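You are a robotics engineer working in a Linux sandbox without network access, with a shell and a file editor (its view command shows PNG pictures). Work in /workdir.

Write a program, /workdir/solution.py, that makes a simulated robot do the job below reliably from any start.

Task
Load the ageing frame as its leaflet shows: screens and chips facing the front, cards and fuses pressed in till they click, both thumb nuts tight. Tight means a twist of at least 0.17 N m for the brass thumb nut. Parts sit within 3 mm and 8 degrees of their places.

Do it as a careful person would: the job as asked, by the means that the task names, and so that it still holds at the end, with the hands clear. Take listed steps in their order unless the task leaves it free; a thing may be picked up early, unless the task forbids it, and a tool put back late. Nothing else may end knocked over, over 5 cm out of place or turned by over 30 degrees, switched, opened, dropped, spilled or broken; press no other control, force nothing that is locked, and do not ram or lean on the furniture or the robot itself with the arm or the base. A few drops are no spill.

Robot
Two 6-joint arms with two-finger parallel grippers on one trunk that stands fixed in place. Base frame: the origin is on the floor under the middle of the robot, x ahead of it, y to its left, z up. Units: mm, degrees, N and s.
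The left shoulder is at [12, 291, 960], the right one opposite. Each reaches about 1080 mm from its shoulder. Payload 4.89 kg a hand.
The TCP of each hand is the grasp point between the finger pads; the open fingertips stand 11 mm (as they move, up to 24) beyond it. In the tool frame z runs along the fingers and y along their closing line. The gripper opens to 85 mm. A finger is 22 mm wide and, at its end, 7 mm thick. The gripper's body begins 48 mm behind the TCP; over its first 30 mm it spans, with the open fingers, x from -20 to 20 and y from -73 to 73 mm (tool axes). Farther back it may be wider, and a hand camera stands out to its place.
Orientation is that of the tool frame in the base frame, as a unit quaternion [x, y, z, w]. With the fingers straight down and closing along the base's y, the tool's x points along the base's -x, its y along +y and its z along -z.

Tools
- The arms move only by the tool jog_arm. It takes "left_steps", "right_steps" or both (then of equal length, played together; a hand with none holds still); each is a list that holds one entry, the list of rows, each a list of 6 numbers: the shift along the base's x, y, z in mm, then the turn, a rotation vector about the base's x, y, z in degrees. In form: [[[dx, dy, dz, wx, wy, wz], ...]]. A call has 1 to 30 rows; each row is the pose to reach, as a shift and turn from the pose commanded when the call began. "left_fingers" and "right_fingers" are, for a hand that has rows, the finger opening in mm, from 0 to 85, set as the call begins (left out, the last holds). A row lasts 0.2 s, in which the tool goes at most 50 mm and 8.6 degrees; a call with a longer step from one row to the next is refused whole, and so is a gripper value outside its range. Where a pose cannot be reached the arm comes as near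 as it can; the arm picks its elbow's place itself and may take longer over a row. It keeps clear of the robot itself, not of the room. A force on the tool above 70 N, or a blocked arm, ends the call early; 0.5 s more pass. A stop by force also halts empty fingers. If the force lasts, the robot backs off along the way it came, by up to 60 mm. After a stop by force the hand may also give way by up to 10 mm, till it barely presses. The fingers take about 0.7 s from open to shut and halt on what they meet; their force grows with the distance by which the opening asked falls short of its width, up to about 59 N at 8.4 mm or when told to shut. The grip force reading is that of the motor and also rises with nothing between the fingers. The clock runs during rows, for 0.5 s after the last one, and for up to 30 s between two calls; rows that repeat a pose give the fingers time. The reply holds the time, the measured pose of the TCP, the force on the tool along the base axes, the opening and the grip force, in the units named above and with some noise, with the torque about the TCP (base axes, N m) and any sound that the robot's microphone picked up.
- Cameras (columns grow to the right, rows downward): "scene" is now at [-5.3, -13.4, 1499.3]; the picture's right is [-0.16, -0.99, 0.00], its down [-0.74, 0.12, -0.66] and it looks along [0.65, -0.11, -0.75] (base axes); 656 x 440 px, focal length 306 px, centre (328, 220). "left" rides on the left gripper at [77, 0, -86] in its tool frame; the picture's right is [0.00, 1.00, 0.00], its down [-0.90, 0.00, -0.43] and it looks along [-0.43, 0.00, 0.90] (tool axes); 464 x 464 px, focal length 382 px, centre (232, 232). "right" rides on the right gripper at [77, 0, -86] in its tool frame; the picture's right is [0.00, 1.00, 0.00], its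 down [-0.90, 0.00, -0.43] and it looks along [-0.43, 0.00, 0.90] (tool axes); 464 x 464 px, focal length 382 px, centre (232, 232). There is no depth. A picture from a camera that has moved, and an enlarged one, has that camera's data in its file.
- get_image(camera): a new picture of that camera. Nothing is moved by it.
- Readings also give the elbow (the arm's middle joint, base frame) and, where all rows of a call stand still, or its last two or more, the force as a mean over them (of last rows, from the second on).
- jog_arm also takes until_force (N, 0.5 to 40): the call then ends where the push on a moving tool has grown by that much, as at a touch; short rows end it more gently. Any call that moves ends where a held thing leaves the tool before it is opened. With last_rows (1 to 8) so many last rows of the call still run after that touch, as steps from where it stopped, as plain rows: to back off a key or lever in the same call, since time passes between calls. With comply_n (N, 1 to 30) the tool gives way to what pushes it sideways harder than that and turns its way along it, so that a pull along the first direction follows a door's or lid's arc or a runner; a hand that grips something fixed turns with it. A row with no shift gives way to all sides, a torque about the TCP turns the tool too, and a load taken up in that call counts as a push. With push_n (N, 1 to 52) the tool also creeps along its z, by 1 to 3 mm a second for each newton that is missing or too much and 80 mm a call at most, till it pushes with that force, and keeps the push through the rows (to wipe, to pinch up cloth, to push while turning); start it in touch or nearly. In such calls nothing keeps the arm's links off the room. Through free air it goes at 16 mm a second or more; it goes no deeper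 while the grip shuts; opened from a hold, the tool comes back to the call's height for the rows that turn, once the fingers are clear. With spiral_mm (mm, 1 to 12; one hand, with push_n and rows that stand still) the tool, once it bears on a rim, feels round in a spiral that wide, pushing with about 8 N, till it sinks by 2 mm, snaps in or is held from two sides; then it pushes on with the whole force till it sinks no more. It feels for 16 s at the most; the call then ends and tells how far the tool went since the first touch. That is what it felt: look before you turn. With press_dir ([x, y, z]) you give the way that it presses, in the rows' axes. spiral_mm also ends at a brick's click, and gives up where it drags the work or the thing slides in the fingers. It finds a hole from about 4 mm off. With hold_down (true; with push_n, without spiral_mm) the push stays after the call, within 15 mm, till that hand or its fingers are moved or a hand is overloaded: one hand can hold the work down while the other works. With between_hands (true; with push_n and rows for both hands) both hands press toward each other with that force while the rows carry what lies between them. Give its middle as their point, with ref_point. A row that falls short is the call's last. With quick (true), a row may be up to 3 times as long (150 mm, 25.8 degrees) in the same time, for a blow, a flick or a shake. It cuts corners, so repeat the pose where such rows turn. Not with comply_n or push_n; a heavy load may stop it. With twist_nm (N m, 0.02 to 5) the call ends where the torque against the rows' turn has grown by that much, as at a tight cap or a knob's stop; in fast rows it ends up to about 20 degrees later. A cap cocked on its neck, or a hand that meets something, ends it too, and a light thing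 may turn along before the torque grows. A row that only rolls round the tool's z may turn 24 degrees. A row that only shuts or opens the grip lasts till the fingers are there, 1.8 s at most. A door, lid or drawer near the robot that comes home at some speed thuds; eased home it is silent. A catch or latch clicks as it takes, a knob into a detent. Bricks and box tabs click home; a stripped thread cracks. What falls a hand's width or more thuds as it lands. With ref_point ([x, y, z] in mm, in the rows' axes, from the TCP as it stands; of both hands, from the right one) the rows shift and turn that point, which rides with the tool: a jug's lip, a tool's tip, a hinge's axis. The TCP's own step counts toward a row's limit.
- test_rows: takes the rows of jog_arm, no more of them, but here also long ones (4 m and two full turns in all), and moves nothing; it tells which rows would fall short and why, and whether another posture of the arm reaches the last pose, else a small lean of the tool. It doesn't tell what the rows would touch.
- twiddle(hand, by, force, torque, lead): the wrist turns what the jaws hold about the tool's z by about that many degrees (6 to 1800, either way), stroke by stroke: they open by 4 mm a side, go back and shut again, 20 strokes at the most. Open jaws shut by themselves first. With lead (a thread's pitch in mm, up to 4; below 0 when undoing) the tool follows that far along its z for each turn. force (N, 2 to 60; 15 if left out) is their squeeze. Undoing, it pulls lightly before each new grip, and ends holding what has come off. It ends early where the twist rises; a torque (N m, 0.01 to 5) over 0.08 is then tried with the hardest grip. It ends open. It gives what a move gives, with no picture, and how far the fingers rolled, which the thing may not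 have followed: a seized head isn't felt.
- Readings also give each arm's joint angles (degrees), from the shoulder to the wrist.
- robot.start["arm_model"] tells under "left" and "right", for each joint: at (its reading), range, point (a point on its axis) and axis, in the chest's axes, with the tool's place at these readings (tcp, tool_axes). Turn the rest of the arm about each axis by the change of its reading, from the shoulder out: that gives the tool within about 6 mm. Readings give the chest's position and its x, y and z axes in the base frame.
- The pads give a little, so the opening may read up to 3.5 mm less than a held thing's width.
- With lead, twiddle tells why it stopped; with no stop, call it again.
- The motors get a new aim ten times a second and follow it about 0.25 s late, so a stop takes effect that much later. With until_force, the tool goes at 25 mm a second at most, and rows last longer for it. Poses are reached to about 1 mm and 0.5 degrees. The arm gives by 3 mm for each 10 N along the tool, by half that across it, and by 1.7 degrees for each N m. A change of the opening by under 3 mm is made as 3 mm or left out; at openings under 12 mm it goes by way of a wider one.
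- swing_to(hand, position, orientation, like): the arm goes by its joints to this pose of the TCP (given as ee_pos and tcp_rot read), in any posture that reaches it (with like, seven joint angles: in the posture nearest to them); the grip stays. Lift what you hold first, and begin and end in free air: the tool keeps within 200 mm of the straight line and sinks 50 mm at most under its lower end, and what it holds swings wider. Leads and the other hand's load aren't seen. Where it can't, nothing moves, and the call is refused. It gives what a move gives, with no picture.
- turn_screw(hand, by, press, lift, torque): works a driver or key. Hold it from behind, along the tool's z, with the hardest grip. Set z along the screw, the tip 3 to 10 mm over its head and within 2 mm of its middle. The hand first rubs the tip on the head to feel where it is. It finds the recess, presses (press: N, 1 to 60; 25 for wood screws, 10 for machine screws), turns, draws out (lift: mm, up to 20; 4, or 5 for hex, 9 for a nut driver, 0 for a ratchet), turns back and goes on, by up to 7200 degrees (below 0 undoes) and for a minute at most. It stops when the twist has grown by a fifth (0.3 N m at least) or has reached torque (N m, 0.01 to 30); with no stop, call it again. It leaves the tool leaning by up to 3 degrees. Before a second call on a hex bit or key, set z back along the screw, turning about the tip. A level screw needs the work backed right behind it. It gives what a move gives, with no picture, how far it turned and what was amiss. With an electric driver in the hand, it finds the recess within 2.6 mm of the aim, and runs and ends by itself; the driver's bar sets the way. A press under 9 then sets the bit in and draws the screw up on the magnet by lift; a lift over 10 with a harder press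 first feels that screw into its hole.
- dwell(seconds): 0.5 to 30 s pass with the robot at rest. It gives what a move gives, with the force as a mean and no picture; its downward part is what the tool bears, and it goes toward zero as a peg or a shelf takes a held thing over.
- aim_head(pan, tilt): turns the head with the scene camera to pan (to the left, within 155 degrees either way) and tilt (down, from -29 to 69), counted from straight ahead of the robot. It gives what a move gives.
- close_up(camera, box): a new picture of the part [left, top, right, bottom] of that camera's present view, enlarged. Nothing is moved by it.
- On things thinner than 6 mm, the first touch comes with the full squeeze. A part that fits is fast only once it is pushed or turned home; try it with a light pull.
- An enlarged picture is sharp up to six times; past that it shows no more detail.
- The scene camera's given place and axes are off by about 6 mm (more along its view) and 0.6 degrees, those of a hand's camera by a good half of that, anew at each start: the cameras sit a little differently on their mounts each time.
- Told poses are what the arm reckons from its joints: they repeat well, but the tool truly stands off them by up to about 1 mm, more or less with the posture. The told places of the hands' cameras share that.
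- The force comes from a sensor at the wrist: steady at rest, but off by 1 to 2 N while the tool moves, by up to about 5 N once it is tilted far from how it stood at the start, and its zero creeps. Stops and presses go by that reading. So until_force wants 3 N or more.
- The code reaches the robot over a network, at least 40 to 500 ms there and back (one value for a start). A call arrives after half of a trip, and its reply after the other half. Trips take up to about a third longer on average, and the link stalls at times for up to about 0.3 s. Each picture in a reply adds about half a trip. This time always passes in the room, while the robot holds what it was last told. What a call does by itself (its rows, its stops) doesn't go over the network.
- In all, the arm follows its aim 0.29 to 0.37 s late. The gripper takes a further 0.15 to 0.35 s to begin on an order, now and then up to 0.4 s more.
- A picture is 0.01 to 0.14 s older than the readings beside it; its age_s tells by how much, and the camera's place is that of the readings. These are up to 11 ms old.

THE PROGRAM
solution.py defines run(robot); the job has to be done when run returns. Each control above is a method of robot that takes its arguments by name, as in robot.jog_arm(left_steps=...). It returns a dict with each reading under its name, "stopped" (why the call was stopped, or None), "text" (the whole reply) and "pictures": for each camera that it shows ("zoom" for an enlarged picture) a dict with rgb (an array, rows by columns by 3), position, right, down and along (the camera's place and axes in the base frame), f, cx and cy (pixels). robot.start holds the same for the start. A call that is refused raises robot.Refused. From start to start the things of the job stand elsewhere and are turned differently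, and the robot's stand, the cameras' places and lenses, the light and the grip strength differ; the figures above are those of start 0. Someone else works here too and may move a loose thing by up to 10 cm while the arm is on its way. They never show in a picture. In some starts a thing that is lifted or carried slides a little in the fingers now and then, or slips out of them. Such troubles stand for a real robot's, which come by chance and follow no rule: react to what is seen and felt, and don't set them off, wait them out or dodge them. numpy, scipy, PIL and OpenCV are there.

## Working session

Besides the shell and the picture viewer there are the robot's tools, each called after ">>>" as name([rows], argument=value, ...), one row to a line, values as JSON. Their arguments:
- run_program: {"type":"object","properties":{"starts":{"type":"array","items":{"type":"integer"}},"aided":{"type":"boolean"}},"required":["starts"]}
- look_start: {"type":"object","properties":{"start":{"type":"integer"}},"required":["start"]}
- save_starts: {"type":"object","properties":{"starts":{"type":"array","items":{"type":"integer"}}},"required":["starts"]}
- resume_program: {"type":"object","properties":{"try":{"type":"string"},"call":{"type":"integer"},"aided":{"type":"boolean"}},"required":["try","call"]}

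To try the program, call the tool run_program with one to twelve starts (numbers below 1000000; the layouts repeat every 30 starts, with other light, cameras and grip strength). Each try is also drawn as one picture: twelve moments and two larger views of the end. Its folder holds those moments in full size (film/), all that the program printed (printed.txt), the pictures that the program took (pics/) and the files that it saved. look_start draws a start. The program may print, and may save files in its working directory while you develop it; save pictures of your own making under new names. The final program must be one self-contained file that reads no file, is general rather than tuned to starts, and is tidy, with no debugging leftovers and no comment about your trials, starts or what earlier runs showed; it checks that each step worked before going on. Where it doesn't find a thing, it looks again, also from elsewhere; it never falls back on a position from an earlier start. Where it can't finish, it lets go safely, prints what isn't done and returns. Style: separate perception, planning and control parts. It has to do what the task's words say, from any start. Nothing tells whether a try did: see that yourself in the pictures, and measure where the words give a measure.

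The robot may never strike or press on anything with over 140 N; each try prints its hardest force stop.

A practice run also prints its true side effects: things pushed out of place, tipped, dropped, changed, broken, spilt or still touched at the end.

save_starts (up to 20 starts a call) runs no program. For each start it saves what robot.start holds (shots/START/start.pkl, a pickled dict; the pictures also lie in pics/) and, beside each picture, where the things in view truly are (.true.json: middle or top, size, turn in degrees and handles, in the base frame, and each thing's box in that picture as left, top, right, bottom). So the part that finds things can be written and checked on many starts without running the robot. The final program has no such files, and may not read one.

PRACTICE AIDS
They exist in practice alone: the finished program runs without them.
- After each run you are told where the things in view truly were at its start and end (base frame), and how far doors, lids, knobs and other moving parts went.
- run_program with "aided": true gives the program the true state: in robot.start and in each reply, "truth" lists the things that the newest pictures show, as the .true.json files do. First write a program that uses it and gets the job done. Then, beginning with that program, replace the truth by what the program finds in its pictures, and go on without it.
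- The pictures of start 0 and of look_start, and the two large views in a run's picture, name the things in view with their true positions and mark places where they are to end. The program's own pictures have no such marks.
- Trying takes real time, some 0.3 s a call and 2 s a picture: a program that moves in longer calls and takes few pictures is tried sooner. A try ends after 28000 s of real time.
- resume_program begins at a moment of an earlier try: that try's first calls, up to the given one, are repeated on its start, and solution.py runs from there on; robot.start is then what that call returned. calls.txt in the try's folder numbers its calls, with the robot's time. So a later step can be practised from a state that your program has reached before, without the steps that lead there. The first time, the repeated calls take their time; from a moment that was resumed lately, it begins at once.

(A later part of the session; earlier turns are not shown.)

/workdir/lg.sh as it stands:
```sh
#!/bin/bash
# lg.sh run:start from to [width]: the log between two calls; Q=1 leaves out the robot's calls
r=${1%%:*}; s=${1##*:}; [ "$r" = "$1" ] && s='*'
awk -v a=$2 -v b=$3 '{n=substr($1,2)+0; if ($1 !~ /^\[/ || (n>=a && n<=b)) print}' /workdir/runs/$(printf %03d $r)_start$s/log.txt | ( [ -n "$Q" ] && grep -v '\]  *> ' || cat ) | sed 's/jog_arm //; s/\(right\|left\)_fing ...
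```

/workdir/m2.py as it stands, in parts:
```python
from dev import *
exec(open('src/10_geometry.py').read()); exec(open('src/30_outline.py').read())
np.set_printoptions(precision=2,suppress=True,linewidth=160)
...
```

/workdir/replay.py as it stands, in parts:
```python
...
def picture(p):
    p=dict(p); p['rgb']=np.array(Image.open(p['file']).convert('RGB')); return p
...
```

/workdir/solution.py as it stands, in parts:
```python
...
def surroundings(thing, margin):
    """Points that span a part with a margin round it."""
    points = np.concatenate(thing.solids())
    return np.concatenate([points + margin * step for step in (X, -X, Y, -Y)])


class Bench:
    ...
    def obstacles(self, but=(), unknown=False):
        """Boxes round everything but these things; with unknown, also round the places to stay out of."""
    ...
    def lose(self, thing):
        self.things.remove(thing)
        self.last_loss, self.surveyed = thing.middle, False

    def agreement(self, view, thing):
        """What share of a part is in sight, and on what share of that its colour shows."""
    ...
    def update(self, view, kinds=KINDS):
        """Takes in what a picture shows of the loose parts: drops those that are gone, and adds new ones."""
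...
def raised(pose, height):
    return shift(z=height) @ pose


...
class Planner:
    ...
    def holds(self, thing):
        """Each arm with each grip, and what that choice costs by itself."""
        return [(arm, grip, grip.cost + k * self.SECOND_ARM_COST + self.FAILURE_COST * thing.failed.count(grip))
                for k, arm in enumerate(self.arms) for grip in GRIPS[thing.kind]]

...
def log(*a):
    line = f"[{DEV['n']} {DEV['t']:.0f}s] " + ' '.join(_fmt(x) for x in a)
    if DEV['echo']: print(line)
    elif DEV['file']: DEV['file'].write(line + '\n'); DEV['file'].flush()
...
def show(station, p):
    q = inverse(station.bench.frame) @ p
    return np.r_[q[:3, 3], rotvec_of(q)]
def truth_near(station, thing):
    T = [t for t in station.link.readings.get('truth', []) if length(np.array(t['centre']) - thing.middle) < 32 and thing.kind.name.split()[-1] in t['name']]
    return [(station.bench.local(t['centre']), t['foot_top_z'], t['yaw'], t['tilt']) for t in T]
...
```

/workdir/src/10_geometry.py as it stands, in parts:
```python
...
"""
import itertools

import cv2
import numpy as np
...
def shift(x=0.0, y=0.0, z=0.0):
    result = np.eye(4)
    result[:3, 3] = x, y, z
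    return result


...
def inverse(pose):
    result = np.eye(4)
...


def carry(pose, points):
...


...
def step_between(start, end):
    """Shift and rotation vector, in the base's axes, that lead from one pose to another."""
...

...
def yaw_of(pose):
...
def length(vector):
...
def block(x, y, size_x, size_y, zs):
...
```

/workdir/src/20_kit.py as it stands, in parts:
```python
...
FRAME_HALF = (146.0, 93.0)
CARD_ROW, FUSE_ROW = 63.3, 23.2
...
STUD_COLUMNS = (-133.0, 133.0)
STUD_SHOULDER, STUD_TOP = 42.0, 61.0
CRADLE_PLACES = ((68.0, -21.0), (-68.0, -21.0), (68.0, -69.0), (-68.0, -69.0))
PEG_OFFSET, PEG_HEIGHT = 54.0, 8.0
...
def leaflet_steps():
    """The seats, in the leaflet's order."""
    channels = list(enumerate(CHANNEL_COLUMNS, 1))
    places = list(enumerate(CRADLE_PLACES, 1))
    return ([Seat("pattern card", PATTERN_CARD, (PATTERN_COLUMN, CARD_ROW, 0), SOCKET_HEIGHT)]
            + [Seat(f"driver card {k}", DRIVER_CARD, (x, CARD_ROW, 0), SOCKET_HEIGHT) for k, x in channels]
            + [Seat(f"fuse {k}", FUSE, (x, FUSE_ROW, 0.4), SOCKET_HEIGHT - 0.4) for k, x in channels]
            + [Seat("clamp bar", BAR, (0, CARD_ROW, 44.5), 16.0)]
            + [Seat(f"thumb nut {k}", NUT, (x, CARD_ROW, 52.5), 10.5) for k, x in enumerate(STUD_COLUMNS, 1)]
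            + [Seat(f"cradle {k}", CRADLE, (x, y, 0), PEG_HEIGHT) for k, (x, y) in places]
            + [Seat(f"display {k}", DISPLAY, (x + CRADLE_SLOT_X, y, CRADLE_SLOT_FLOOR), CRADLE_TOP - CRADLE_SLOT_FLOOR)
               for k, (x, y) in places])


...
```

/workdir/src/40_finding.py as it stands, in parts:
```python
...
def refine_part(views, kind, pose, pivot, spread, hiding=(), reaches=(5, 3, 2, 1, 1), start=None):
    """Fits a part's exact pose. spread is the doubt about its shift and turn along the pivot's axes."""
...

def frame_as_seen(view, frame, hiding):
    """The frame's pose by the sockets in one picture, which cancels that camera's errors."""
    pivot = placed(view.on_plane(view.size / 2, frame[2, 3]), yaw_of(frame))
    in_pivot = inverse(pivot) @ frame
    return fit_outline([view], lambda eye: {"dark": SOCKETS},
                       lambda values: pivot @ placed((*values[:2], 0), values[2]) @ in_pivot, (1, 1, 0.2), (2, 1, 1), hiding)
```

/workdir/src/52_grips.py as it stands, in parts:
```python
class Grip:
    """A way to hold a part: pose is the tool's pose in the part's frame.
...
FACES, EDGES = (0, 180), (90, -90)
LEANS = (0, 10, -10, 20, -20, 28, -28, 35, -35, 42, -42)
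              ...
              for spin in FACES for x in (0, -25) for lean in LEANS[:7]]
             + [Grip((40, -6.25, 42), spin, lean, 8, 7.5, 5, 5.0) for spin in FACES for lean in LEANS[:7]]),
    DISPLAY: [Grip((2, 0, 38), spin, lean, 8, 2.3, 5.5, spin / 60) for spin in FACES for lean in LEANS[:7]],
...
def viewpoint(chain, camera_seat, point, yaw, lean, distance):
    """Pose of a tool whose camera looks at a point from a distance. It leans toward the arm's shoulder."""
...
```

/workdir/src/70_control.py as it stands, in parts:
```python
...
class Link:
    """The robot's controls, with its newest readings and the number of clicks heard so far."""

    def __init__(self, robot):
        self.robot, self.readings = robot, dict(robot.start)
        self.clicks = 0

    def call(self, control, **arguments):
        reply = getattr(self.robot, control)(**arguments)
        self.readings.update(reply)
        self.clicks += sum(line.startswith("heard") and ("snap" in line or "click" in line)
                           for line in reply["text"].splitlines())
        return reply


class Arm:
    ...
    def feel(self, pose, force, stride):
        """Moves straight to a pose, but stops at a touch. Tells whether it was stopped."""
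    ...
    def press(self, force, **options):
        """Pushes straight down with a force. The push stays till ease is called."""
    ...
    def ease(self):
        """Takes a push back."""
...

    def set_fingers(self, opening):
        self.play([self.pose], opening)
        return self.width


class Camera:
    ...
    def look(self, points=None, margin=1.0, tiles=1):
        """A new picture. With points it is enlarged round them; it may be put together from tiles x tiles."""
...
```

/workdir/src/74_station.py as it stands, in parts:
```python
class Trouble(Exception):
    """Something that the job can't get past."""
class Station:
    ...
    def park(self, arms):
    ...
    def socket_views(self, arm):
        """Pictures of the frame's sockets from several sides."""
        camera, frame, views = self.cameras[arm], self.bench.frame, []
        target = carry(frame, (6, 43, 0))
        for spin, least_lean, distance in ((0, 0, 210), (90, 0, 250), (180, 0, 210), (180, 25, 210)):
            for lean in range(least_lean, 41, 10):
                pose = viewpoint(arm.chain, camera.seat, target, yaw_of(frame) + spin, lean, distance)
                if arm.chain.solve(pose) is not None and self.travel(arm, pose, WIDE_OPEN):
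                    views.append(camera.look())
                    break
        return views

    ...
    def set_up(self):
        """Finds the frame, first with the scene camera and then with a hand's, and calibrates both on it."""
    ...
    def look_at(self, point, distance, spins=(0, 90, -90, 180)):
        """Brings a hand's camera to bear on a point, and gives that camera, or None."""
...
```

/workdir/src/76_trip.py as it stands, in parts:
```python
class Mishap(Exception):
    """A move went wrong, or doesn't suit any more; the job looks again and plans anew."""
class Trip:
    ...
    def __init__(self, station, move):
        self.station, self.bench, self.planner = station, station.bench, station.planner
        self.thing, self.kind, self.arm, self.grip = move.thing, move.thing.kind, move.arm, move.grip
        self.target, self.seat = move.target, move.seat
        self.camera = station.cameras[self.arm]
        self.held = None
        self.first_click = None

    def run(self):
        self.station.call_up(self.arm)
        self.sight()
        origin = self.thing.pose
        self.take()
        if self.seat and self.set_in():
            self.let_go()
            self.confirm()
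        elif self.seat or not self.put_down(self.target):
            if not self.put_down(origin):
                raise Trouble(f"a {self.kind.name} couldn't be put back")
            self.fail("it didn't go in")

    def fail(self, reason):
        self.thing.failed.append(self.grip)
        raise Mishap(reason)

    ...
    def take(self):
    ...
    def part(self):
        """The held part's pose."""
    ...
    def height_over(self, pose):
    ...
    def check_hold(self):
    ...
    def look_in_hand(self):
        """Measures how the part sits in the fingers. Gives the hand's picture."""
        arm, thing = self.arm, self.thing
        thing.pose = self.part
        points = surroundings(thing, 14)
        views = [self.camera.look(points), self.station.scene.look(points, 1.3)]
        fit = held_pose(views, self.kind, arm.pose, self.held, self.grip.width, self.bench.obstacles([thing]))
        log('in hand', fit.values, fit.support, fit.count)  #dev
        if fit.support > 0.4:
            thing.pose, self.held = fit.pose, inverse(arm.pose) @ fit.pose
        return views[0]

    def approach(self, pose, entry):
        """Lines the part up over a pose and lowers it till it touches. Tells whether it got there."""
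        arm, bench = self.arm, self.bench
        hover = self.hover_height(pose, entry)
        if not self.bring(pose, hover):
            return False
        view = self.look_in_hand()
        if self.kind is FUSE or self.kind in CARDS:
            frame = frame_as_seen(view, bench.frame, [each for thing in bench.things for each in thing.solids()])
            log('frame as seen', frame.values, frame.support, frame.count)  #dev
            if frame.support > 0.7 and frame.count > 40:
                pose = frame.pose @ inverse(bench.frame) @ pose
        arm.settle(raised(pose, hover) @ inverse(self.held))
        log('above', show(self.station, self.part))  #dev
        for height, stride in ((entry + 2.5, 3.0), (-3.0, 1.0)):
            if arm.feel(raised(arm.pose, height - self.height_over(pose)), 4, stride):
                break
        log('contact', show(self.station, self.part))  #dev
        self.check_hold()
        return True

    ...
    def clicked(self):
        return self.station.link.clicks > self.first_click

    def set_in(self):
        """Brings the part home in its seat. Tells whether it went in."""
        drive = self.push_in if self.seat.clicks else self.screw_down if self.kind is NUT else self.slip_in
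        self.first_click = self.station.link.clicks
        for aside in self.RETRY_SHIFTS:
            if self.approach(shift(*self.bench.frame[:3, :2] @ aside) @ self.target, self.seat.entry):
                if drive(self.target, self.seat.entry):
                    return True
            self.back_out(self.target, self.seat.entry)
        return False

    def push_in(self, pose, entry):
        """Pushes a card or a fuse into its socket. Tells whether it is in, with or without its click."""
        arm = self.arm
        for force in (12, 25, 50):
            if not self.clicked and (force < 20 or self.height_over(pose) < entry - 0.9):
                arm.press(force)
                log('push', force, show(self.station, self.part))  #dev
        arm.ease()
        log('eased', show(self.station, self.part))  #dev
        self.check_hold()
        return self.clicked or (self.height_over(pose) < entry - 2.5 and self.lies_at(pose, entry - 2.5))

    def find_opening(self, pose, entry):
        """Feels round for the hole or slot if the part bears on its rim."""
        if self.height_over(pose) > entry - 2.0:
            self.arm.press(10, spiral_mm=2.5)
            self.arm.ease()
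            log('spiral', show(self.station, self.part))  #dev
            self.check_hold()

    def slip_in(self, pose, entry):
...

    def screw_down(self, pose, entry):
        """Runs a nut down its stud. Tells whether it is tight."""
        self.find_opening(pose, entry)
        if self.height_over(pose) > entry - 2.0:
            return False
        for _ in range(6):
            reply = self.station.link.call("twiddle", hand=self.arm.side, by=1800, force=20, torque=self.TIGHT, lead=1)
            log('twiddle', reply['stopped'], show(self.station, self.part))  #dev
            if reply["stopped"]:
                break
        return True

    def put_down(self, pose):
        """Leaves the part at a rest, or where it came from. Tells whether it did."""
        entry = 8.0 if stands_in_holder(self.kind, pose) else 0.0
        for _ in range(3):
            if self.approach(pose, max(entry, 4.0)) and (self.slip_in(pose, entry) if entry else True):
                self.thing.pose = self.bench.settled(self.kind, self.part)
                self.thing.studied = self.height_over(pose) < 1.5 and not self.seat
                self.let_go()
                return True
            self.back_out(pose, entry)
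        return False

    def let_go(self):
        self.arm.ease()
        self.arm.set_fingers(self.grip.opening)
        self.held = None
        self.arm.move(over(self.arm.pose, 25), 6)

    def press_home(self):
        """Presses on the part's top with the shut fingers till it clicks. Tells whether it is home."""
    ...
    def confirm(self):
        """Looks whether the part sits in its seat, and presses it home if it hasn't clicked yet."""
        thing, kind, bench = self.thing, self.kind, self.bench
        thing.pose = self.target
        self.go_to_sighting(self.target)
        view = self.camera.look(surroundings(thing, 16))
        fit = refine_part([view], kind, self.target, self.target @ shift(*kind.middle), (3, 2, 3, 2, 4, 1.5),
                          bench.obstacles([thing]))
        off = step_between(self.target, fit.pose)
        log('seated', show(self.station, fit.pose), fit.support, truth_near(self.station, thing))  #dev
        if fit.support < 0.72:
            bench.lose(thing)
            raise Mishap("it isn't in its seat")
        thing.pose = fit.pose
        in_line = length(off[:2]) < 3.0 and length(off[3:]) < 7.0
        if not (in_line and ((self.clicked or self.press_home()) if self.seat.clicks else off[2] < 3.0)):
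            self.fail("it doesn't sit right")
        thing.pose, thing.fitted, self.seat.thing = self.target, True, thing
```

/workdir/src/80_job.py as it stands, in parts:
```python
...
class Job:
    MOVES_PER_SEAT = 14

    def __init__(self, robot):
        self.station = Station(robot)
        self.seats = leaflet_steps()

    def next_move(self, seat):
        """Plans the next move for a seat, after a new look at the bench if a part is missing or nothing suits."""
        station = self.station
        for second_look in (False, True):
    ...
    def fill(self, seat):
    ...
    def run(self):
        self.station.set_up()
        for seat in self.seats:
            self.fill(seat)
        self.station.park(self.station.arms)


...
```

```bash
cd /workdir && python3 - <<'E'
import re
def sub(f,a,b):
    s=open(f).read(); assert s.count(a)==1,(f,a,s.count(a)); open(f,'w').write(s.replace(a,b))
sub('src/52_grips.py','''             + [Grip((40, -6.25, 42), spin, lean, 8, 7.5, 5, 5.0) for spin in FACES for lean in LEANS[:7]]),''',
'''             + [Grip((40, -6.25, 42), spin, lean, 8, 14, 4, 4.0) for spin in EDGES for lean in LEANS[:7]]
             + [Grip((40, -6.25, 42), spin, lean, 8, 7.5, 5, 6.0) for spin in FACES for lean in LEANS[:7]]),''')
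sub('src/70_control.py','''    """The robot's controls, with its newest readings and the number of clicks heard so far."""

    def __init__(self, robot):
        self.robot, self.readings = robot, dict(robot.start)
        self.clicks = 0

    def call(self, control, **arguments):
        reply = getattr(self.robot, control)(**arguments)
        self.readings.update(reply)
        self.clicks += sum(line.startswith("heard") and ("snap" in line or "click" in line)
                           for line in reply["text"].splitlines())
        return reply
''','''    """The robot's controls, with its newest readings. clicked tells that a catch was heard to take, and still holds."""

    def __init__(self, robot):
        self.robot, self.readings = robot, dict(robot.start)
        self.clicked = False

    def call(self, control, **arguments):
        reply = getattr(self.robot, control)(**arguments)
        self.readings.update(reply)
        heard = " ".join(line for line in reply["text"].splitlines() if line.startswith("heard"))
        for sound in re.findall("snap|click|pop", heard):
            self.clicked = sound != "pop"
        return reply
''')
sub('src/10_geometry.py','import itertools\n','import itertools\nimport re\n')
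sub('src/74_station.py','''        target = carry(frame, (6, 43, 0))
        for spin, least_lean, distance in ((0, 0, 210), (90, 0, 250), (180, 0, 210), (180, 25, 210)):
            for lean in range(least_lean, 41, 10):
                pose = viewpoint(arm.chain, camera.seat, target, yaw_of(frame) + spin, lean, distance)
''','''        for x, spin, least_lean, distance in ((-70, 0, 0, 200), (80, 0, 0, 200), (6, 90, 0, 250), (6, 180, 25, 210),
                                              (-70, 180, 0, 200), (80, 180, 0, 200)):
            for lean in range(least_lean, 41, 10):
                pose = viewpoint(arm.chain, camera.seat, carry(frame, (x, 43, 0)), yaw_of(frame) + spin, lean, distance)
''')
s=open('src/74_station.py').read()
s+='''
    def seated_pose(self, view, thing, pose):
        """Fits a part near the pose where it should sit."""
        return refine_part([view], thing.kind, pose, pose @ shift(*thing.kind.middle), (3, 2, 3, 2, 4, 1.5),
                           self.bench.obstacles([thing]))

    def review(self, seats):
        """Looks the filled seats over, closely where there is a doubt. Empties those whose part is out of place."""
        bench = self.bench
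        self.park(self.arms)
        overview = self.scene.look(carry(bench.frame, block(0, 0, *2 * np.array(FRAME_HALF), (0, 70))), 1.1)
        for seat in seats:
            thing = seat.thing
            fit = self.seated_pose(overview, thing, thing.pose)
            log('review', seat.name, step_between(thing.pose, fit.pose), fit.support, fit.count, bench.agreement(overview, thing))  #dev
            for spins in ((0, 180), (90, -90), (180, 0)):
                if fit.support > 0.45 and sits_at(thing.pose, fit.pose):
                    break
                camera = self.look_at(thing.middle, 220, spins)
                if camera:
                    fit = self.seated_pose(camera.look(surroundings(thing, 16)), thing, thing.pose)
                    log('  closely', step_between(thing.pose, fit.pose), fit.support, fit.count)  #dev
            if fit.count > 40 and not (fit.support > 0.45 and sits_at(thing.pose, fit.pose)):
                print(f"{seat.name}: it is out of place")
                seat.thing = None
                bench.lose(thing)
'''
open('src/74_station.py','w').write(s)
sub('src/40_finding.py','def frame_as_seen(','''def sits_at(place, pose):
    """Whether a part's pose is within the job's tolerance of its place."""
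    off = step_between(place, pose)
    return length(off[:3]) < 3.0 and length(off[3:]) < 7.0


def frame_as_seen(''')
f='src/76_trip.py'
sub(f,'''        self.first_click = None

''','''
''')
sub(f,'''        origin = self.thing.pose
        self.take()
        if self.seat and self.set_in():
            self.let_go()
            self.confirm()
        elif self.seat or not self.put_down(self.target):
            if not self.put_down(origin):
                raise Trouble(f"a {self.kind.name} couldn't be put back")
            self.fail("it didn't go in")
''','''        origin = self.thing.pose
        try:
            self.take()
            if self.seat and self.set_in():
                self.let_go()
                self.confirm()
            elif self.seat or not self.put_down(self.target):
                self.put_down(origin)
                self.fail("it didn't go in")
        finally:
            if self.held is not None:
                self.abandon()
''')
sub(f,'''        """Measures how the part sits in the fingers. Gives the hand's picture."""''',
'''        """Measures how the part sits in the fingers. Gives the hand's picture, and how far that errs sideways.

        The pads centre what they hold, so an offset along their closing line is the camera's error.
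        """''')
sub(f,'''        if fit.support > 0.4:
            thing.pose, self.held = fit.pose, inverse(arm.pose) @ fit.pose
        return views[0]
''','''        if fit.support < 0.4:
            return views[0], np.zeros(3)
        error = fit.values[1] * arm.pose[:3, 1]
        thing.pose = shift(*-error) @ fit.pose
        self.held = inverse(arm.pose) @ thing.pose
        return views[0], error
''')
sub(f,"        view = self.look_in_hand()\n","        view, error = self.look_in_hand()\n")
sub(f,"pose = frame.pose @ inverse(bench.frame) @ pose","pose = shift(*-error) @ frame.pose @ inverse(bench.frame) @ pose")
sub(f,"        return self.station.link.clicks > self.first_click\n","        return self.station.link.clicked\n")
sub(f,"        self.first_click = self.station.link.clicks\n","        self.station.link.clicked = False\n")
sub(f,'''        for force in (12, 25, 50):
            if not self.clicked and (force < 20 or self.height_over(pose) < entry - 0.9):
''','''        for force, highest in ((15, entry + 3.0), (30, entry + 0.3), (50, entry)):
            if not self.clicked and self.height_over(pose) < highest:
''')
sub(f,'''        """Feels round for the hole or slot if the part bears on its rim."""
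        if self.height_over(pose) > entry - 2.0:
            self.arm.press(10, spiral_mm=2.5)
            self.arm.ease()
            log('spiral', show(self.station, self.part))  #dev
            self.check_hold()
''','''        """If the part bears on the rim of its hole or slot: pushes lightly, and then feels round for it."""
        for options in ({}, {"spiral_mm": 2.5}):
            if entry - 2.5 < self.height_over(pose) < entry + 3.0:
                self.arm.press(10, **options)
                self.arm.ease()
                log('opening', options, show(self.station, self.part))  #dev
                self.check_hold()
''')
s=open(f).read()
a=s.index('    def screw_down'); b=s.index('    def put_down')
s=s[:a]+'''    def screw_down(self, pose, entry):
        """Runs a nut down its stud. Tells whether it is tight; if it isn't, it is in the fingers again."""
        arm = self.arm
        self.find_opening(pose, entry)
        height = self.height_over(pose)
        if height > entry - 2.5:
            return False
        for _ in range(6):
            reply = arm.twiddle(1800, self.TIGHT, THREAD_PITCH)
            height = max(height - THREAD_PITCH * reply["fingers rolled"] / 360, 0.0)
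            log('twiddle', reply['stopped'], height, show(self.station, self.part))  #dev
            if "torque asked for" in (reply["stopped"] or "") and height < 2.5:
                return True
            if self.height_over(pose) > height + 1.5:
                arm.feel(raised(arm.pose, height - self.height_over(pose)), 5, 2.0)
        for _ in range(4):
            arm.twiddle(-1800, 2 * self.TIGHT, -THREAD_PITCH)
            if arm.width < self.grip.width + 2.5:
                return False
        self.let_go()
        raise Trouble("a thumb nut neither tightens nor comes off")

'''+s[b:]
a=s.index('    def let_go')
s=s[:a]+'''    def abandon(self):
        """Sets the part down on whatever is under it."""
        self.arm.ease()
        self.arm.feel(raised(self.arm.pose, self.bench.height - 2 - self.part[2, 3]), 5, 3.0)
        self.thing.pose, self.thing.studied = self.part, False
        self.let_go()

'''+s[a:]
a=s.index('        view = self.camera.look(surroundings(thing, 16))\n        fit = refine_part([view]')
s=s[:a]+'''        fit = self.station.seated_pose(self.camera.look(surroundings(thing, 16)), thing, self.target)
        off = step_between(self.target, fit.pose)
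        log('seated', show(self.station, fit.pose), fit.support, truth_near(self.station, thing))  #dev
        unclicked = self.seat.clicks and not self.clicked
        if fit.support < (0.72 if unclicked else 0.45):
            self.bench.lose(thing)
            raise Mishap("it isn't in its seat")
        thing.pose = fit.pose
        if not (sits_at(raised(self.target, off[2]), fit.pose) and self.press_home() if unclicked
                else sits_at(self.target, fit.pose)):
            self.fail("it doesn't sit right")
        thing.pose, thing.fitted, self.seat.thing = self.target, True, thing
'''
s=s.replace("        thing, kind, bench = self.thing, self.kind, self.bench\n        thing.pose = self.target","        thing = self.thing\n        thing.pose = self.target")
open(f,'w').write(s)
sub('src/70_control.py','''    def set_fingers(self''','''    def twiddle(self, by, torque, lead):
        return self.link.call("twiddle", hand=self.side, by=by, force=20, torque=torque, lead=lead)

    def set_fingers(self''')
sub('src/20_kit.py',"STUD_SHOULDER, STUD_TOP = 42.0, 61.0\n","STUD_SHOULDER, STUD_TOP, THREAD_PITCH = 42.0, 61.0, 1.0\n")
sub('src/20_kit.py',"(x, CARD_ROW, 52.5), 10.5)","(x, CARD_ROW, 53.0), 10.0)")
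sub('src/80_job.py','''        self.station.set_up()
        for seat in self.seats:
            self.fill(seat)
        self.station.park(self.station.arms)
''','''        try:
            if self.station.bench is None:
                self.station.set_up()
            for _ in range(self.ROUNDS):
                for seat in self.seats:
                    if not seat.thing:
                        self.fill(seat)
                self.station.review(self.seats)
                if all(seat.thing for seat in self.seats):
                    break
        finally:
            self.station.park(self.station.arms)
''')
sub('src/80_job.py',"    MOVES_PER_SEAT = 14\n","    MOVES_PER_SEAT, ROUNDS = 14, 3\n")
E
python3 build.py && python3 -m pyflakes solution.py 2>/dev/null | head; python3 tmp/t5.py 2>&1 | tail -28 | head -14
```

```text
2042 lines
Traceback (most recent call last):
  File "/workdir/tmp/t5.py", line 2, in <module>
    st,S=station_of('18:4'); DEV['echo']=False
         ~~~~~~~~~~^^^^^^^^
  File "<string>", line 22, in station_of
  File "<string>", line 1484, in set_up
  File "<string>", line 1445, in socket_views
  File "<string>", line 1422, in travel
  File "<string>", line 1330, in follow
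  File "<string>", line 1322, in play
  File "<string>", line 1279, in call
  File "/workdir/replay.py", line 30, in call
    if s.k>=len(s.log) or s.log[s.k][1]!=name or (s.stop and s.log[s.k][0]>s.stop): raise Ended(s.k,name)
                                                                                    ^^^^^^^^^^^^^^^^^^^^^
```

>>> run_program(starts=[10,21,1,13], aided=true)

```text
start 10: the program ran to its end; ended at 1313 s after 580 calls; force stops 0; side effects: none; picture: runs/019_start10/film.png
truly, at the start (base frame, mm): brown module cradle middle [506.0, 92.0, 766.0], turned -146.0 degrees; burn-in display middle [458.0, -85.0, 774.0], turned -45.0 degrees; brown module cradle middle [770.0, -33.0, 766.0], turned -37.0 degrees; burn-in display middle [482.0, -61.0, 774.0], turned -45.0 degrees; brown module cradle middle [647.0, 94.0, 766.0], turned -41.0 degrees; burn-in display middle [506.0, -37.0, 774.0], turned -45.0 degrees; brown module cradle middle [673.0, 151.0, 766.0], turned -36.0 degrees; burn-in display middle [530.0, -13.0, 774.0], turned -45.0 degrees; red clamp bar middle [841.0, -30.0, 744.0], turned -42.0 degrees; purple blade fuse middle [729.0, -367.0, 743.0], turned 53.0 degrees; green driver card middle [883.0, -288.0, 766.0], turned -45.0 degrees; purple blade fuse middle [762.0, -368.0, 746.0], turned -138.0 degrees; green driver card middle [907.0, -264.0, 766.0], turned -45.0 degrees; purple blade fuse middle [811.0, -342.0, 755.0], turned -45.0 degrees; green driver card middle [955.0, -216.0, 766.0], turned -45.0 degrees; purple blade fuse middle [835.0, -318.0, 755.0], turned -45.0 degrees
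truly, at the end (base frame, mm): brown module cradle middle [657.0, -116.0, 794.0], turned -45.0 degrees; burn-in display middle [754.0, -213.0, 804.0], turned -45.0 degrees; brown module cradle middle [623.0, -150.0, 794.0], turned -45.0 degrees; burn-in display middle [657.0, -117.0, 804.0], turned -45.0 degrees; brown module cradle middle [719.0, -247.0, 794.0], turned -45.0 degrees; burn-in display middle [719.0, -247.0, 804.0], turned -45.0 degrees; brown module cradle middle [753.0, -212.0, 794.0], turned -45.0 degrees; burn-in display middle [623.0, -151.0, 804.0], turned -45.0 degrees; red clamp bar middle [765.0, -105.0, 817.0], turned -45.0 degrees; purple blade fuse middle [776.0, -174.0, 779.0], turned 135.0 degrees; green driver card middle [742.0, -83.0, 790.0], turned -45.0 degrees; purple blade fuse middle [807.0, -205.0, 779.0], turned 135.0 degrees; green driver card middle [773.0, -114.0, 790.0], turned -45.0 degrees; purple blade fuse middle [714.0, -111.0, 779.0], turned -45.0 degrees; green driver card middle [804.0, -145.0, 790.0], turned -45.0 degrees; purple blade fuse middle [745.0, -142.0, 779.0], turned -45.0 degrees
fuse 1: it slipped out of the fingers
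The frame is loaded.

start 21: the program ran to its end; ended at 467 s after 345 calls; force stops 0; side effects: none; picture: runs/019_start21/film.png
truly, at the start (base frame, mm): brown module cradle middle [638.0, 51.0, 766.0], turned -47.0 degrees; burn-in display middle [529.0, -85.0, 774.0], turned -45.0 degrees; brown module cradle middle [679.0, 82.0, 766.0], turned -46.0 degrees; burn-in display middle [553.0, -61.0, 774.0], turned -45.0 degrees; brown module cradle middle [720.0, 107.0, 766.0], turned -42.0 degrees; burn-in display middle [577.0, -37.0, 774.0], turned -45.0 degrees; brown module cradle middle [742.0, 146.0, 766.0], turned -47.0 degrees; burn-in display middle [601.0, -13.0, 774.0], turned -45.0 degrees; red clamp bar middle [896.0, -61.0, 744.0], turned -48.0 degrees; purple blade fuse middle [834.0, -390.0, 755.0], turned -45.0 degrees; green driver card middle [954.0, -288.0, 766.0], turned -45.0 degrees; purple blade fuse middle [858.0, -366.0, 755.0], turned -45.0 degrees; green driver card middle [978.0, -264.0, 766.0], turned -45.0 degrees; purple blade fuse middle [882.0, -342.0, 755.0], turned -45.0 degrees; green driver card middle [1026.0, -216.0, 766.0], turned -45.0 degrees; purple blade fuse middle [906.0, -318.0, 755.0], turned -45.0 degrees
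truly, at the end (base frame, mm): brown module cradle middle [638.0, 51.0, 766.0], turned -47.0 degrees; burn-in display middle [529.0, -85.0, 774.0], turned -45.0 degrees; brown module cradle middle [679.0, 82.0, 766.0], turned -46.0 degrees; burn-in display middle [553.0, -61.0, 774.0], turned -45.0 degrees; brown module cradle middle [720.0, 107.0, 766.0], turned -42.0 degrees; burn-in display middle [577.0, -37.0, 774.0], turned -45.0 degrees; brown module cradle middle [742.0, 146.0, 766.0], turned -47.0 degrees; burn-in display middle [601.0, -13.0, 774.0], turned -45.0 degrees; red clamp bar middle [896.0, -61.0, 744.0], turned -48.0 degrees; purple blade fuse middle [834.0, -390.0, 755.0], turned -45.0 degrees; green driver card middle [812.0, -83.0, 790.0], turned -45.0 degrees; purple blade fuse middle [858.0, -366.0, 755.0], turned -45.0 degrees; green driver card middle [844.0, -114.0, 790.0], turned -45.0 degrees; purple blade fuse middle [882.0, -342.0, 755.0], turned -45.0 degrees; green driver card middle [875.0, -145.0, 790.0], turned -45.0 degrees; purple blade fuse middle [906.0, -318.0, 755.0], turned -45.0 degrees
driver card 3: the grip doesn't suit
driver card 4: it isn't there any more
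Stopped: no part for driver card 4 was found within reach
Not done: driver card 4, fuse 1, fuse 2, fuse 3, fuse 4, clamp bar, thumb nut 1, thumb nut 2, cradle 1, cradle 2, cradle 3, cradle 4, display 1, display 2, display 3, display 4

start 1: the program ran to its end; ended at 457 s after 251 calls; force stops 2, the hardest at 70 N; side effects: none; picture: runs/019_start1/film.png
truly, at the start (base frame, mm): brown module cradle middle [606.0, 68.0, 766.0], turned -33.0 degrees; burn-in display middle [458.0, -85.0, 774.0], turned -45.0 degrees; brown module cradle middle [706.0, 232.0, 766.0], turned 130.0 degrees; burn-in display middle [482.0, -61.0, 774.0], turned -45.0 degrees; brown module cradle middle [649.0, 107.0, 766.0], turned -47.0 degrees; burn-in display middle [506.0, -37.0, 774.0], turned -45.0 degrees; brown module cradle middle [714.0, 103.0, 766.0], turned -47.0 degrees; burn-in display middle [530.0, -13.0, 774.0], turned -45.0 degrees; red clamp bar middle [811.0, -60.0, 744.0], turned -46.0 degrees; purple blade fuse middle [763.0, -390.0, 755.0], turned -45.0 degrees; green driver card middle [883.0, -288.0, 766.0], turned -45.0 degrees; purple blade fuse middle [815.0, -365.0, 745.0], turned -118.0 degrees; green driver card middle [907.0, -264.0, 766.0], turned -45.0 degrees; purple blade fuse middle [811.0, -342.0, 755.0], turned -45.0 degrees; green driver card middle [955.0, -216.0, 766.0], turned -45.0 degrees; purple blade fuse middle [835.0, -318.0, 755.0], turned -45.0 degrees
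truly, at the end (base frame, mm): brown module cradle middle [606.0, 68.0, 766.0], turned -33.0 degrees; burn-in display middle [458.0, -85.0, 774.0], turned -45.0 degrees; brown module cradle middle [706.0, 232.0, 766.0], turned 130.0 degrees; burn-in display middle [482.0, -61.0, 774.0], turned -45.0 degrees; brown module cradle middle [649.0, 107.0, 766.0], turned -47.0 degrees; burn-in display middle [506.0, -37.0, 774.0], turned -45.0 degrees; brown module cradle middle [714.0, 103.0, 766.0], turned -47.0 degrees; burn-in display middle [530.0, -13.0, 774.0], turned -45.0 degrees; red clamp bar middle [811.0, -60.0, 744.0], turned -46.0 degrees; green driver card middle [773.0, -114.0, 790.0], turned -45.0 degrees; purple blade fuse middle [815.0, -365.0, 745.0], turned -118.0 degrees; green driver card middle [742.0, -83.0, 790.0], turned -45.0 degrees; green driver card middle [804.0, -145.0, 790.0], turned -45.0 degrees; purple blade fuse middle [776.0, -174.0, 779.0], turned -45.0 degrees; green driver card middle [835.0, -176.0, 790.0], turned -45.0 degrees; blue pattern card middle [702.0, -43.0, 790.0], turned -45.0 degrees
Stopped: no part for fuse 4 was found within reach
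Not done: fuse 4, clamp bar, thumb nut 1, thumb nut 2, cradle 1, cradle 2, cradle 3, cradle 4, display 1, display 2, display 3, display 4

start 13: the program ran to its end; ended at 1369 s after 548 calls; force stops 0; side effects: none; picture: runs/019_start13/film.png
truly, at the start (base frame, mm): brown module cradle middle [547.0, 47.0, 766.0], turned -37.0 degrees; burn-in display middle [458.0, -85.0, 774.0], turned -45.0 degrees; brown module cradle middle [617.0, 111.0, 766.0], turned -76.0 degrees; burn-in display middle [482.0, -61.0, 774.0], turned -45.0 degrees; brown module cradle middle [801.0, 250.0, 766.0], turned -131.0 degrees; burn-in display middle [506.0, -37.0, 774.0], turned -45.0 degrees; brown module cradle middle [704.0, 242.0, 766.0], turned 58.0 degrees; burn-in display middle [530.0, -13.0, 774.0], turned -45.0 degrees; red clamp bar middle [825.0, -72.0, 744.0], turned -50.0 degrees; purple blade fuse middle [767.0, -370.0, 747.0], turned 133.0 degrees; green driver card middle [883.0, -288.0, 766.0], turned -45.0 degrees; purple blade fuse middle [787.0, -366.0, 755.0], turned -45.0 degrees; green driver card middle [907.0, -264.0, 766.0], turned -45.0 degrees; purple blade fuse middle [811.0, -342.0, 755.0], turned -45.0 degrees; green driver card middle [955.0, -216.0, 766.0], turned -45.0 degrees; purple blade fuse middle [835.0, -318.0, 755.0], turned -45.0 degrees
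truly, at the end (base frame, mm): brown module cradle middle [719.0, -247.0, 794.0], turned -45.0 degrees; burn-in display middle [754.0, -214.0, 804.0], turned -45.0 degrees; brown module cradle middle [753.0, -213.0, 794.0], turned -45.0 degrees; burn-in display middle [658.0, -118.0, 804.0], turned -45.0 degrees; brown module cradle middle [622.0, -150.0, 794.0], turned -45.0 degrees; burn-in display middle [720.0, -247.0, 804.0], turned -45.0 degrees; brown module cradle middle [657.0, -117.0, 794.0], turned -45.0 degrees; burn-in display middle [623.0, -151.0, 804.0], turned -45.0 degrees; red clamp bar middle [764.0, -105.0, 817.0], turned -45.0 degrees; purple blade fuse middle [807.0, -205.0, 779.0], turned 135.0 degrees; green driver card middle [773.0, -114.0, 790.0], turned -45.0 degrees; purple blade fuse middle [713.0, -111.0, 779.0], turned -45.0 degrees; green driver card middle [742.0, -83.0, 790.0], turned -45.0 degrees; purple blade fuse middle [745.0, -142.0, 779.0], turned -45.0 degrees; green driver card middle [804.0, -145.0, 790.0], turned -45.0 degrees; purple blade fuse middle [776.0, -174.0, 779.0], turned -45.0 degrees
cradle 4: there is no way to it
cradle 4: there is no way to it
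cradle 4: there is no way to it
cradle 4: there is no way to it
cradle 4: there is no way to it
cradle 4: there is no way to it
cradle 4: there is no way to it
The frame is loaded.
```

```bash
cd /workdir; Q=1 ./lg.sh 19:10 150 260 190 | grep -v 'settle\|as taken\|facing'
```

```text
[150 257s] push 15 [100.42 62.97 0.09 -0.25 0.16 -0.06]
[151 258s] eased [100.38 62.93 0.09 -0.14 0.2 -0.05]
[155 263s] seated [100.91 63.24 0.46 -0.21 -0.18 -0.13] 0.95 ()
[155 263s] MOVE fuse 1 seat right ((0, 0, 14), 0, 0, 4) 0.25 from [200.11 -70.54 -23.3 0. 0. 0.78]
[157 270s] inspect fuse 0 [200.52 -70.94 -23.31 -0. 0. -0.09] moved [ 0.01 -0.56 -0. -0. 0. -0.86] 1 142
[162 280s] take 0.18 5.20 [0.46 0.05 0.08] [-0.04 -0.11 -0.02]
[164 283s] MISHAP fuse 1 it slipped out of the fingers
[169 288s] found fuse [200. -70.9 -10.3] -44.48 0 score 0.70 1
[169 288s] MOVE fuse 1 seat right ((0, 0, 14), 0, 0, 4) 0.25 from [200. -70.9 -23.3 0. 0. 0.56]
[171 295s] inspect fuse 0 [200.37 -71.19 -23.31 -0. -0. -0.23] moved [ 0.06 -0.48 -0. -0. 0. -0.78] 1 143
[178 308s] take -0.12 5.20 [-0.04 0.01 -0.12] [ 0.04 0.11 -0.13]
[182 313s] in hand [ 0.09 0. 0.06 -0. 0.01 0. ] 1 19
[182 313s] frame as seen [-0.02 -0.38 0.01] 0.70 44
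[185 318s] above [-31.19 22.89 15.33 -0.32 -0.01 -0.25]
[187 320s] contact [-31.33 22.61 7.43 -0.32 -0.01 -0.25]
[188 322s] push 15 [-31.27 22.92 5.93 -0.27 -0.12 -0.25]
[189 323s] push 30 [-30.96 23.1 3.73 -0.08 -0.29 -0.25]
[190 325s] push 50 [-31.13 23.16 -0.27 0.03 -0.24 -0.25]
[191 326s] eased [-31.03 23.03 -0.17 -0.08 -0.29 -0.25]
[196 333s] seated [-31.41 23.05 0.92 0.14 -0.13 -0.07] 1 (([-31.36 23.43 11.17], (769, 788), -45, 0))
[196 333s] MOVE fuse 2 seat right ((0, 0, 14), 0, 0, 4) 0.25 from [199.93 -36.65 -23.3 0. 0. 0.54]
[198 337s] inspect fuse 0 [200.56 -36.71 -23.31 0. -0. -0.17] moved [ 0.4 -0.49 -0.01 -0. 0. -0.72] 1 143
[203 346s] take 0.28 5.20 [0.12 0.05 0.38] [ 0.06 -0.15 -0.08]
[207 351s] in hand [ 0. -0. -0.01 0. -0.01 -0. ] 1 19
[207 351s] frame as seen [ 0. -0.42 0.01] 0.52 46
[208 353s] above [12. 23.43 15. 0.08 0.25 0.11]
[210 356s] contact [12.13 23.1 7. 0.12 0.14 0.11]
[211 357s] push 15 [12.35 23.17 5.3 0.12 0.14 0.11]
[212 359s] push 30 [12.59 23.29 0.6 0.32 -0.03 0.11]
[213 360s] eased [12.52 23.26 0.6 0.27 0.08 0.11]
[218 367s] seated [12.64 23. 1. 0.15 -0.17 0.02] 1 (([12.48 23.45 11.17], (769, 789), -45, 0))
[220 376s] inspect fuse 0 [ 151.03 -148.18 -25.43 65.51 74.91 75.14] moved [ 0.29 1.17 -0.03 0.12 -0.12 -6.77] 0.98 132
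[222 381s] inspect fuse 1 [ 151.36 -148.1 -24.57 68.13 78.82 72.33] moved [ 0.29 -0.17 0.83 2.4 3.88 0.08] 1 259
[222 381s] MOVE fuse 3 (rest, [ 50.81 -35.81 2.6 84.92 35.18 35.18]) right ((0, -1.80, 13), -90, -75, 3) 18.78 from [ 151.32 -148.11 -25.4 65.36 75.07 75.06]
[224 389s] inspect fuse 2 [ 151.33 -148.31 -25.02 68.69 76.93 75.12] moved [-0.13 -0.15 0.38 3.28 1.26 0.39] 0.99 411
[231 403s] take -0.66 18.90 [-0.03 -0.21 -0.38] [-0.05 -0.11 -0.07]
[235 409s] in hand [ 0.06 0. 0.04 -0.03 0.04 0.03] 1 57
[235 409s] frame as seen [0. 0. 0.] 0 0
[236 410s] above [ 51.02 -35.84 14.58 84.94 35.29 35.32]
[238 414s] contact [ 51.31 -35.84 2.48 84.94 35.29 35.32]
[240 418s] MOVE fuse 3 seat right ((0, -1.80, 14.50), -90, -35, 3) 9.49 from [ 51.31 -35.84 2.6 84.89 35.3 35.3 ]
[242 421s] inspect fuse 0 [ 50.71 -35.66 2.56 84.82 35.32 35.11] moved [-0.3 0.55 -0.04 -0.04 0.16 -0.1 ] 1 135
[247 432s] take -0.70 18.90 [1.35 0.51 0.56] [-0.23 -0.63 0.12]
[252 441s] in hand [-0.61 -0. -0.5 -0.02 -0.53 0.03] 1 93
[252 441s] frame as seen [0.32 0.74 0.02] 0.57 132
[255 446s] above [ 56.38 23.32 14.48 0.19 -0.07 179.92]
[257 448s] contact [ 56.24 23.32 7.38 0.19 -0.07 179.92]
[258 450s] push 15 [ 56.4 23.47 5.69 0.06 1.01 -179.93]
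[259 452s] push 30 [ 56.79 23.6 1.39 0.79 2.32 -179.96]
[260 453s] eased [ 56.7 23.5 1.35 -0.5 -0.4 179.83]
```

```bash
cd /workdir && Q=1 ./lg.sh 19:21 80 400 190 | grep -v 'settle\|as taken\|facing\|candidate'
```

```text
[81 117s] search (fuse) [220. 110. -28.]
[86 122s] search (fuse) [-260. 110. -28.]
[91 127s] MOVE pattern card seat right ((0, 0, 39), 180, 20, 4.50) 3.94 from [210.63 85.07 -23.98 1.74 0.04 0.24]
[93 132s] inspect blue pattern card 0 [213.8 85.96 -23.97 1.72 0.05 0.05] moved [ 2.87 -1.61 0.02 0. 0.02 -0.18] 1 144
[100 144s] take -0.17 8 [ 0.03 -0.17 -0.05] [ 0.01 -0.04 0.2 ]
[104 150s] in hand [ 1.88 -0.11 -2.13 0.3 -0.82 0.27] 0.86 95
[104 150s] frame as seen [ 0.37 -0.03 -0. ] 0.97 36
[105 152s] above [-87.83 63.2 15.19 -0.2 -0.17 0.13]
[107 155s] contact [-87.76 63.41 8.29 -0.2 -0.17 0.13]
[108 156s] push 15 [-87.76 63.56 7.29 -0.2 -0.17 0.13]
[109 158s] push 30 [-87.55 63.84 7.19 -0.03 -0.24 0.01]
[110 160s] eased [-86.49 63.45 6.36 0.09 0.07 0.08]
[114 166s] seated [-87. 63.09 1. 0.02 -0.07 0.17] 1 (([-87.51 63.72 21.98], (768, 812), -45, 0))
[114 166s] MOVE driver card 1 seat right ((0, 0, 39), 0, 0, 4.50) 0.38 from [211.07 17.17 -23.99 1.49 0.02 0.23]
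[116 172s] inspect green driver card 0 [212.65 19.06 -23.94 3.26 0.04 0.03] moved [ 2.45 0.22 0.05 1.27 -1.24 -0.2 ] 1 161
[123 185s] take 0.21 8 [0.72 0.77 0.25] [ 0.18 -0.02 0.01]
[127 192s] in hand [-0.03 0.05 0.08 -0.16 -0.08 0.03] 0.91 150
[127 192s] frame as seen [-0.22 0.02 -0.02] 1 164
[129 195s] above [-31.88 63.32 14.94 0.26 -0.06 -0.1 ]
[131 199s] contact [-31.87 63.26 1.44 0.2 -0.21 -0.1 ]
[132 200s] push 15 [-32.33 63.29 -0.06 0.16 -0.1 -0.1 ]
[133 202s] eased [-32.44 63.32 -0.06 0.26 -0.06 -0.1 ]
[137 207s] seated [-32.43 63.22 0.09 0. 0.26 -0.04] 0.97 (([-31.64 62.98 21.98], (768, 812), -45, 0))
[137 207s] MOVE driver card 2 seat right ((0, 0, 39), 180, 10, 4.50) 2.31 from [210.95 51.42 -23.98 1.94 0.03 0.16]
[139 214s] inspect green driver card 0 [213.67 51.93 -23.98 1.6 0.03 -0.02] moved [ 2.28 -1.56 0. -0.24 0.24 -0.18] 0.97 169
[146 226s] take 0.42 8.40 [ 0.86 -0.39 0.59] [0.08 0.04 0.13]
[150 232s] in hand [ 0.03 0.13 0.06 0.2 -0.11 0.14] 0.62 133
[150 232s] frame as seen [ 0.34 -0.22 -0.05] 0.94 162
[153 238s] above [12.26 63.38 15.13 0.08 0.21 -0. ]
[155 241s] contact [12.38 62.92 7.03 -0.03 0.16 -0.01]
[156 243s] push 15 [12.58 63.29 6.85 0.06 -0.05 -0. ]
[157 244s] push 30 [12.8 63.02 -0.24 0.01 -0.2 -0.16]
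[158 246s] eased [12.89 62.98 -0.25 0.1 -0.15 0. ]
[162 252s] seated [13.19 62.8 0.59 -0.1 -0.2 -0.03] 0.90 (([12.9 63.65 21.98], (768, 812), -45, 0))
[162 252s] MOVE driver card 3 seat right ((0, 0, 39), 180, 28, 4.50) 6.42 from [210.8 118.79 -23.99 1.47 0.02 0.3 ]
[164 255s] inspect green driver card 0 [213.57 119.86 -23.97 1.47 0.01 0.1 ] moved [ 2.71 -1.2 0.02 -0.01 -0. -0.19] 1 152
[164 255s] MISHAP driver card 3 the grip doesn't suit
[164 255s] MOVE driver card 3 seat right ((0, 0, 39), 180, 35, 4.50) 7 from [213.57 119.86 -23.97 1.47 0.01 0.1 ]
[166 257s] inspect green driver card 0 [213.68 119.66 -23.98 1.35 -0.01 0.11] moved [-0.07 -0.23 -0.01 -0.1 0.06 0. ] 0.97 156
[171 267s] take -0.13 8.40 [-0.22 -0.17 -0.31] [-0.41 -0.03 -0.13]
[175 273s] in hand [ 0.19 0.17 0.14 -0. -0.09 0.07] 0.98 54
[175 273s] frame as seen [ 0.4 -0.22 -0.02] 0.91 123
[178 277s] above [57.37 63.4 15.05 -0.09 -0.2 -0.04]
[180 280s] contact [57.42 63.41 6.94 -0.03 -0.17 0.09]
[181 281s] push 15 [57.46 63.54 6.96 0.06 -0.29 -0.04]
[182 283s] push 30 [57.54 63.34 -0.57 0.03 -0.7 -0.2 ]
[183 284s] eased [57.56 63.38 -0.49 0.06 -0.57 -0.08]
[187 289s] seated [56.25 62.72 1.45 -0.23 0.49 -0.03] 0.97 (([56.74 63.62 21.98], (768, 812), -45, 0))
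[187 289s] MOVE driver card 4 (rest, [212.65 19.06 -23.94 0. 0. 0. ]) right ((0, 0, 28), -90, 28, 4) 15.22 from [210.67 152.46 -23.99 1.28 0.02 0.27]
[190 302s] inspect green driver card 0 [213.13 153.74 -23.98 1.06 0.02 0.07] moved [ 2.64 -0.83 0.01 -0.16 0.15 -0.2 ] 1 156
[195 312s] take -0.81 34 [ 0.37 0. -0.49] [-0.23 0.1 -0.09]
[199 316s] in hand [-2.89 -0. -0.2 -0.05 -8.75 0.07] 0.89 131
[199 316s] frame as seen [0. 0. 0.] 0 0
[202 321s] above [212.9 19.34 -7.47 0.24 0.26 0.25]
[204 326s] contact [213.07 19.41 -25.76 0.34 0.22 0.24]
[206 326s] in hand [-0.1 -0. -0.05 -0.01 -0.1 0.01] 1 116
[206 326s] lies at [ 0.44 -0.15 -1.83 0.33 -0.02 0.23]
[208 329s] MOVE driver card 4 seat right ((0, 0, 39), 0, 0, 4.50) 0.27 from [213.07 19.26 -25.77 0.25 0.22 0.23]
[210 334s] inspect green driver card 0 [212.83 18.64 -25.77 0.89 0.22 0.04] moved [-0.61 -0.27 0. 0.46 -0.45 -0.19] 0.23 162
[214 334s] found green driver card [201.06 -1.53 15.05] -45.01 0.36 score 0.52 0.30
[214 334s] found green driver card [203.97 17.55 15.05] -44.90 0.04 score 0.50 0.27
[214 334s] found fuse [205.62 -78.3 -25.4 ] -33.26 89.98 score 0.65 0.32
[214 334s] MISHAP driver card 4 it isn't there any more
[219 341s] found green driver card [171.72 -27.6 15.05] -45.03 0.05 score 0.70 0.07
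[219 341s] found green driver card [180.52 -0.54 15.05] -45.09 0.12 score 0.64 0.32
[219 341s] search (green driver card, fuse) [220. 110. -28.]
[224 348s] search (green driver card, fuse) [ 220. -110. -28.]
[229 351s] found green driver card [196.28 -17.3 15.05] -45.07 0.30 score 0.68 0.20
[229 351s] found green driver card [199.11 5.41 15.05] -44.95 0 score 0.63 0.27
[229 351s] search (green driver card, fuse) [-20. 110. -28.]
[234 356s] found green driver card [171. 7.49 15.05] -44.88 0.02 score 0.65 0.27
[234 356s] found green driver card [181.41 22.51 15.05] -44.90 0.19 score 0.52 0.13
[234 356s] search (green driver card, fuse) [ -20. -110. -28.]
[239 360s] found green driver card [170.62 -16.89 15.05] -44.84 0.53 score 0.65 0.23
[239 360s] found green driver card [177.04 5.42 15.05] -44.91 0.03 score 0.55 0.21
[239 360s] search (green driver card, fuse) [-260. 110. -28.]
[244 364s] search (green driver card, fuse) [-260. -110. -28.]
[249 368s] search (green driver card, fuse) [220. 110. -28.]
[254 374s] found green driver card [207.85 -20.12 15.05] -44.96 0.03 score 0.70 0.10
[254 374s] found green driver card [211.44 3.13 15.05] -44.93 0.28 score 0.73 0.34
[254 374s] search (green driver card, fuse) [ 220. -110. -28.]
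[259 379s] found green driver card [233.17 -18.57 15.05] -45.23 0.32 score 0.70 0.35
[259 379s] found green driver card [229.01 6.67 15.05] -45.07 0.01 score 0.62 0.31
[259 379s] search (green driver card, fuse) [-20. 110. -28.]
[264 384s] search (green driver card, fuse) [ -20. -110. -28.]
[269 389s] search (green driver card, fuse) [-260. 110. -28.]
[274 394s] search (green driver card, fuse) [-260. -110. -28.]
[284 404s] found green driver card [171.21 -26.84 15.05] -44.93 0.01 score 0.70 0.11
[284 404s] found green driver card [179.51 -1.92 15.05] -45.03 0.10 score 0.63 0.29
[284 404s] found fuse [220.01 -26.97 -25.4 ] -20.54 89.96 score 0.51 0.50
[284 404s] search (green driver card, fuse) [220. 110. -28.]
[289 411s] search (green driver card, fuse) [ 220. -110. -28.]
[294 414s] found green driver card [196.07 -17.24 15.05] -44.87 0.36 score 0.69 0.17
[294 414s] found green driver card [198.9 5.86 15.05] -45.01 0.01 score 0.62 0.27
[294 414s] search (green driver card, fuse) [-20. 110. -28.]
[299 419s] found green driver card [167.99 7.06 15.05] -45.04 0.06 score 0.64 0.29
[299 419s] found green driver card [181.39 22.31 15.05] -44.93 0.01 score 0.52 0.13
[299 419s] search (green driver card, fuse) [ -20. -110. -28.]
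[304 423s] found green driver card [170.33 -17.05 15.05] -44.91 0.42 score 0.64 0.19
[304 423s] found green driver card [177.44 5.29 15.05] -44.90 0.04 score 0.56 0.19
[304 423s] search (green driver card, fuse) [-260. 110. -28.]
[309 428s] search (green driver card, fuse) [-260. -110. -28.]
[314 431s] search (green driver card, fuse) [220. 110. -28.]
[319 437s] found green driver card [208.16 -19.66 15.05] -44.94 0.02 score 0.71 0
[319 437s] found green driver card [210.85 3.6 15.05] -45.01 0.31 score 0.73 0.36
[319 437s] search (green driver card, fuse) [ 220. -110. -28.]
[324 442s] found green driver card [233.14 -18.92 15.05] -45.13 0.30 score 0.70 0.34
[324 442s] found green driver card [226.29 5.41 15.05] -45.04 0.08 score 0.63 0.27
[324 442s] search (green driver card, fuse) [-20. 110. -28.]
[329 447s] search (green driver card, fuse) [ -20. -110. -28.]
[334 453s] search (green driver card, fuse) [-260. 110. -28.]
[339 457s] search (green driver card, fuse) [-260. -110. -28.]
[345 467s] STOPPED no part for driver card 4 was found within reach
```

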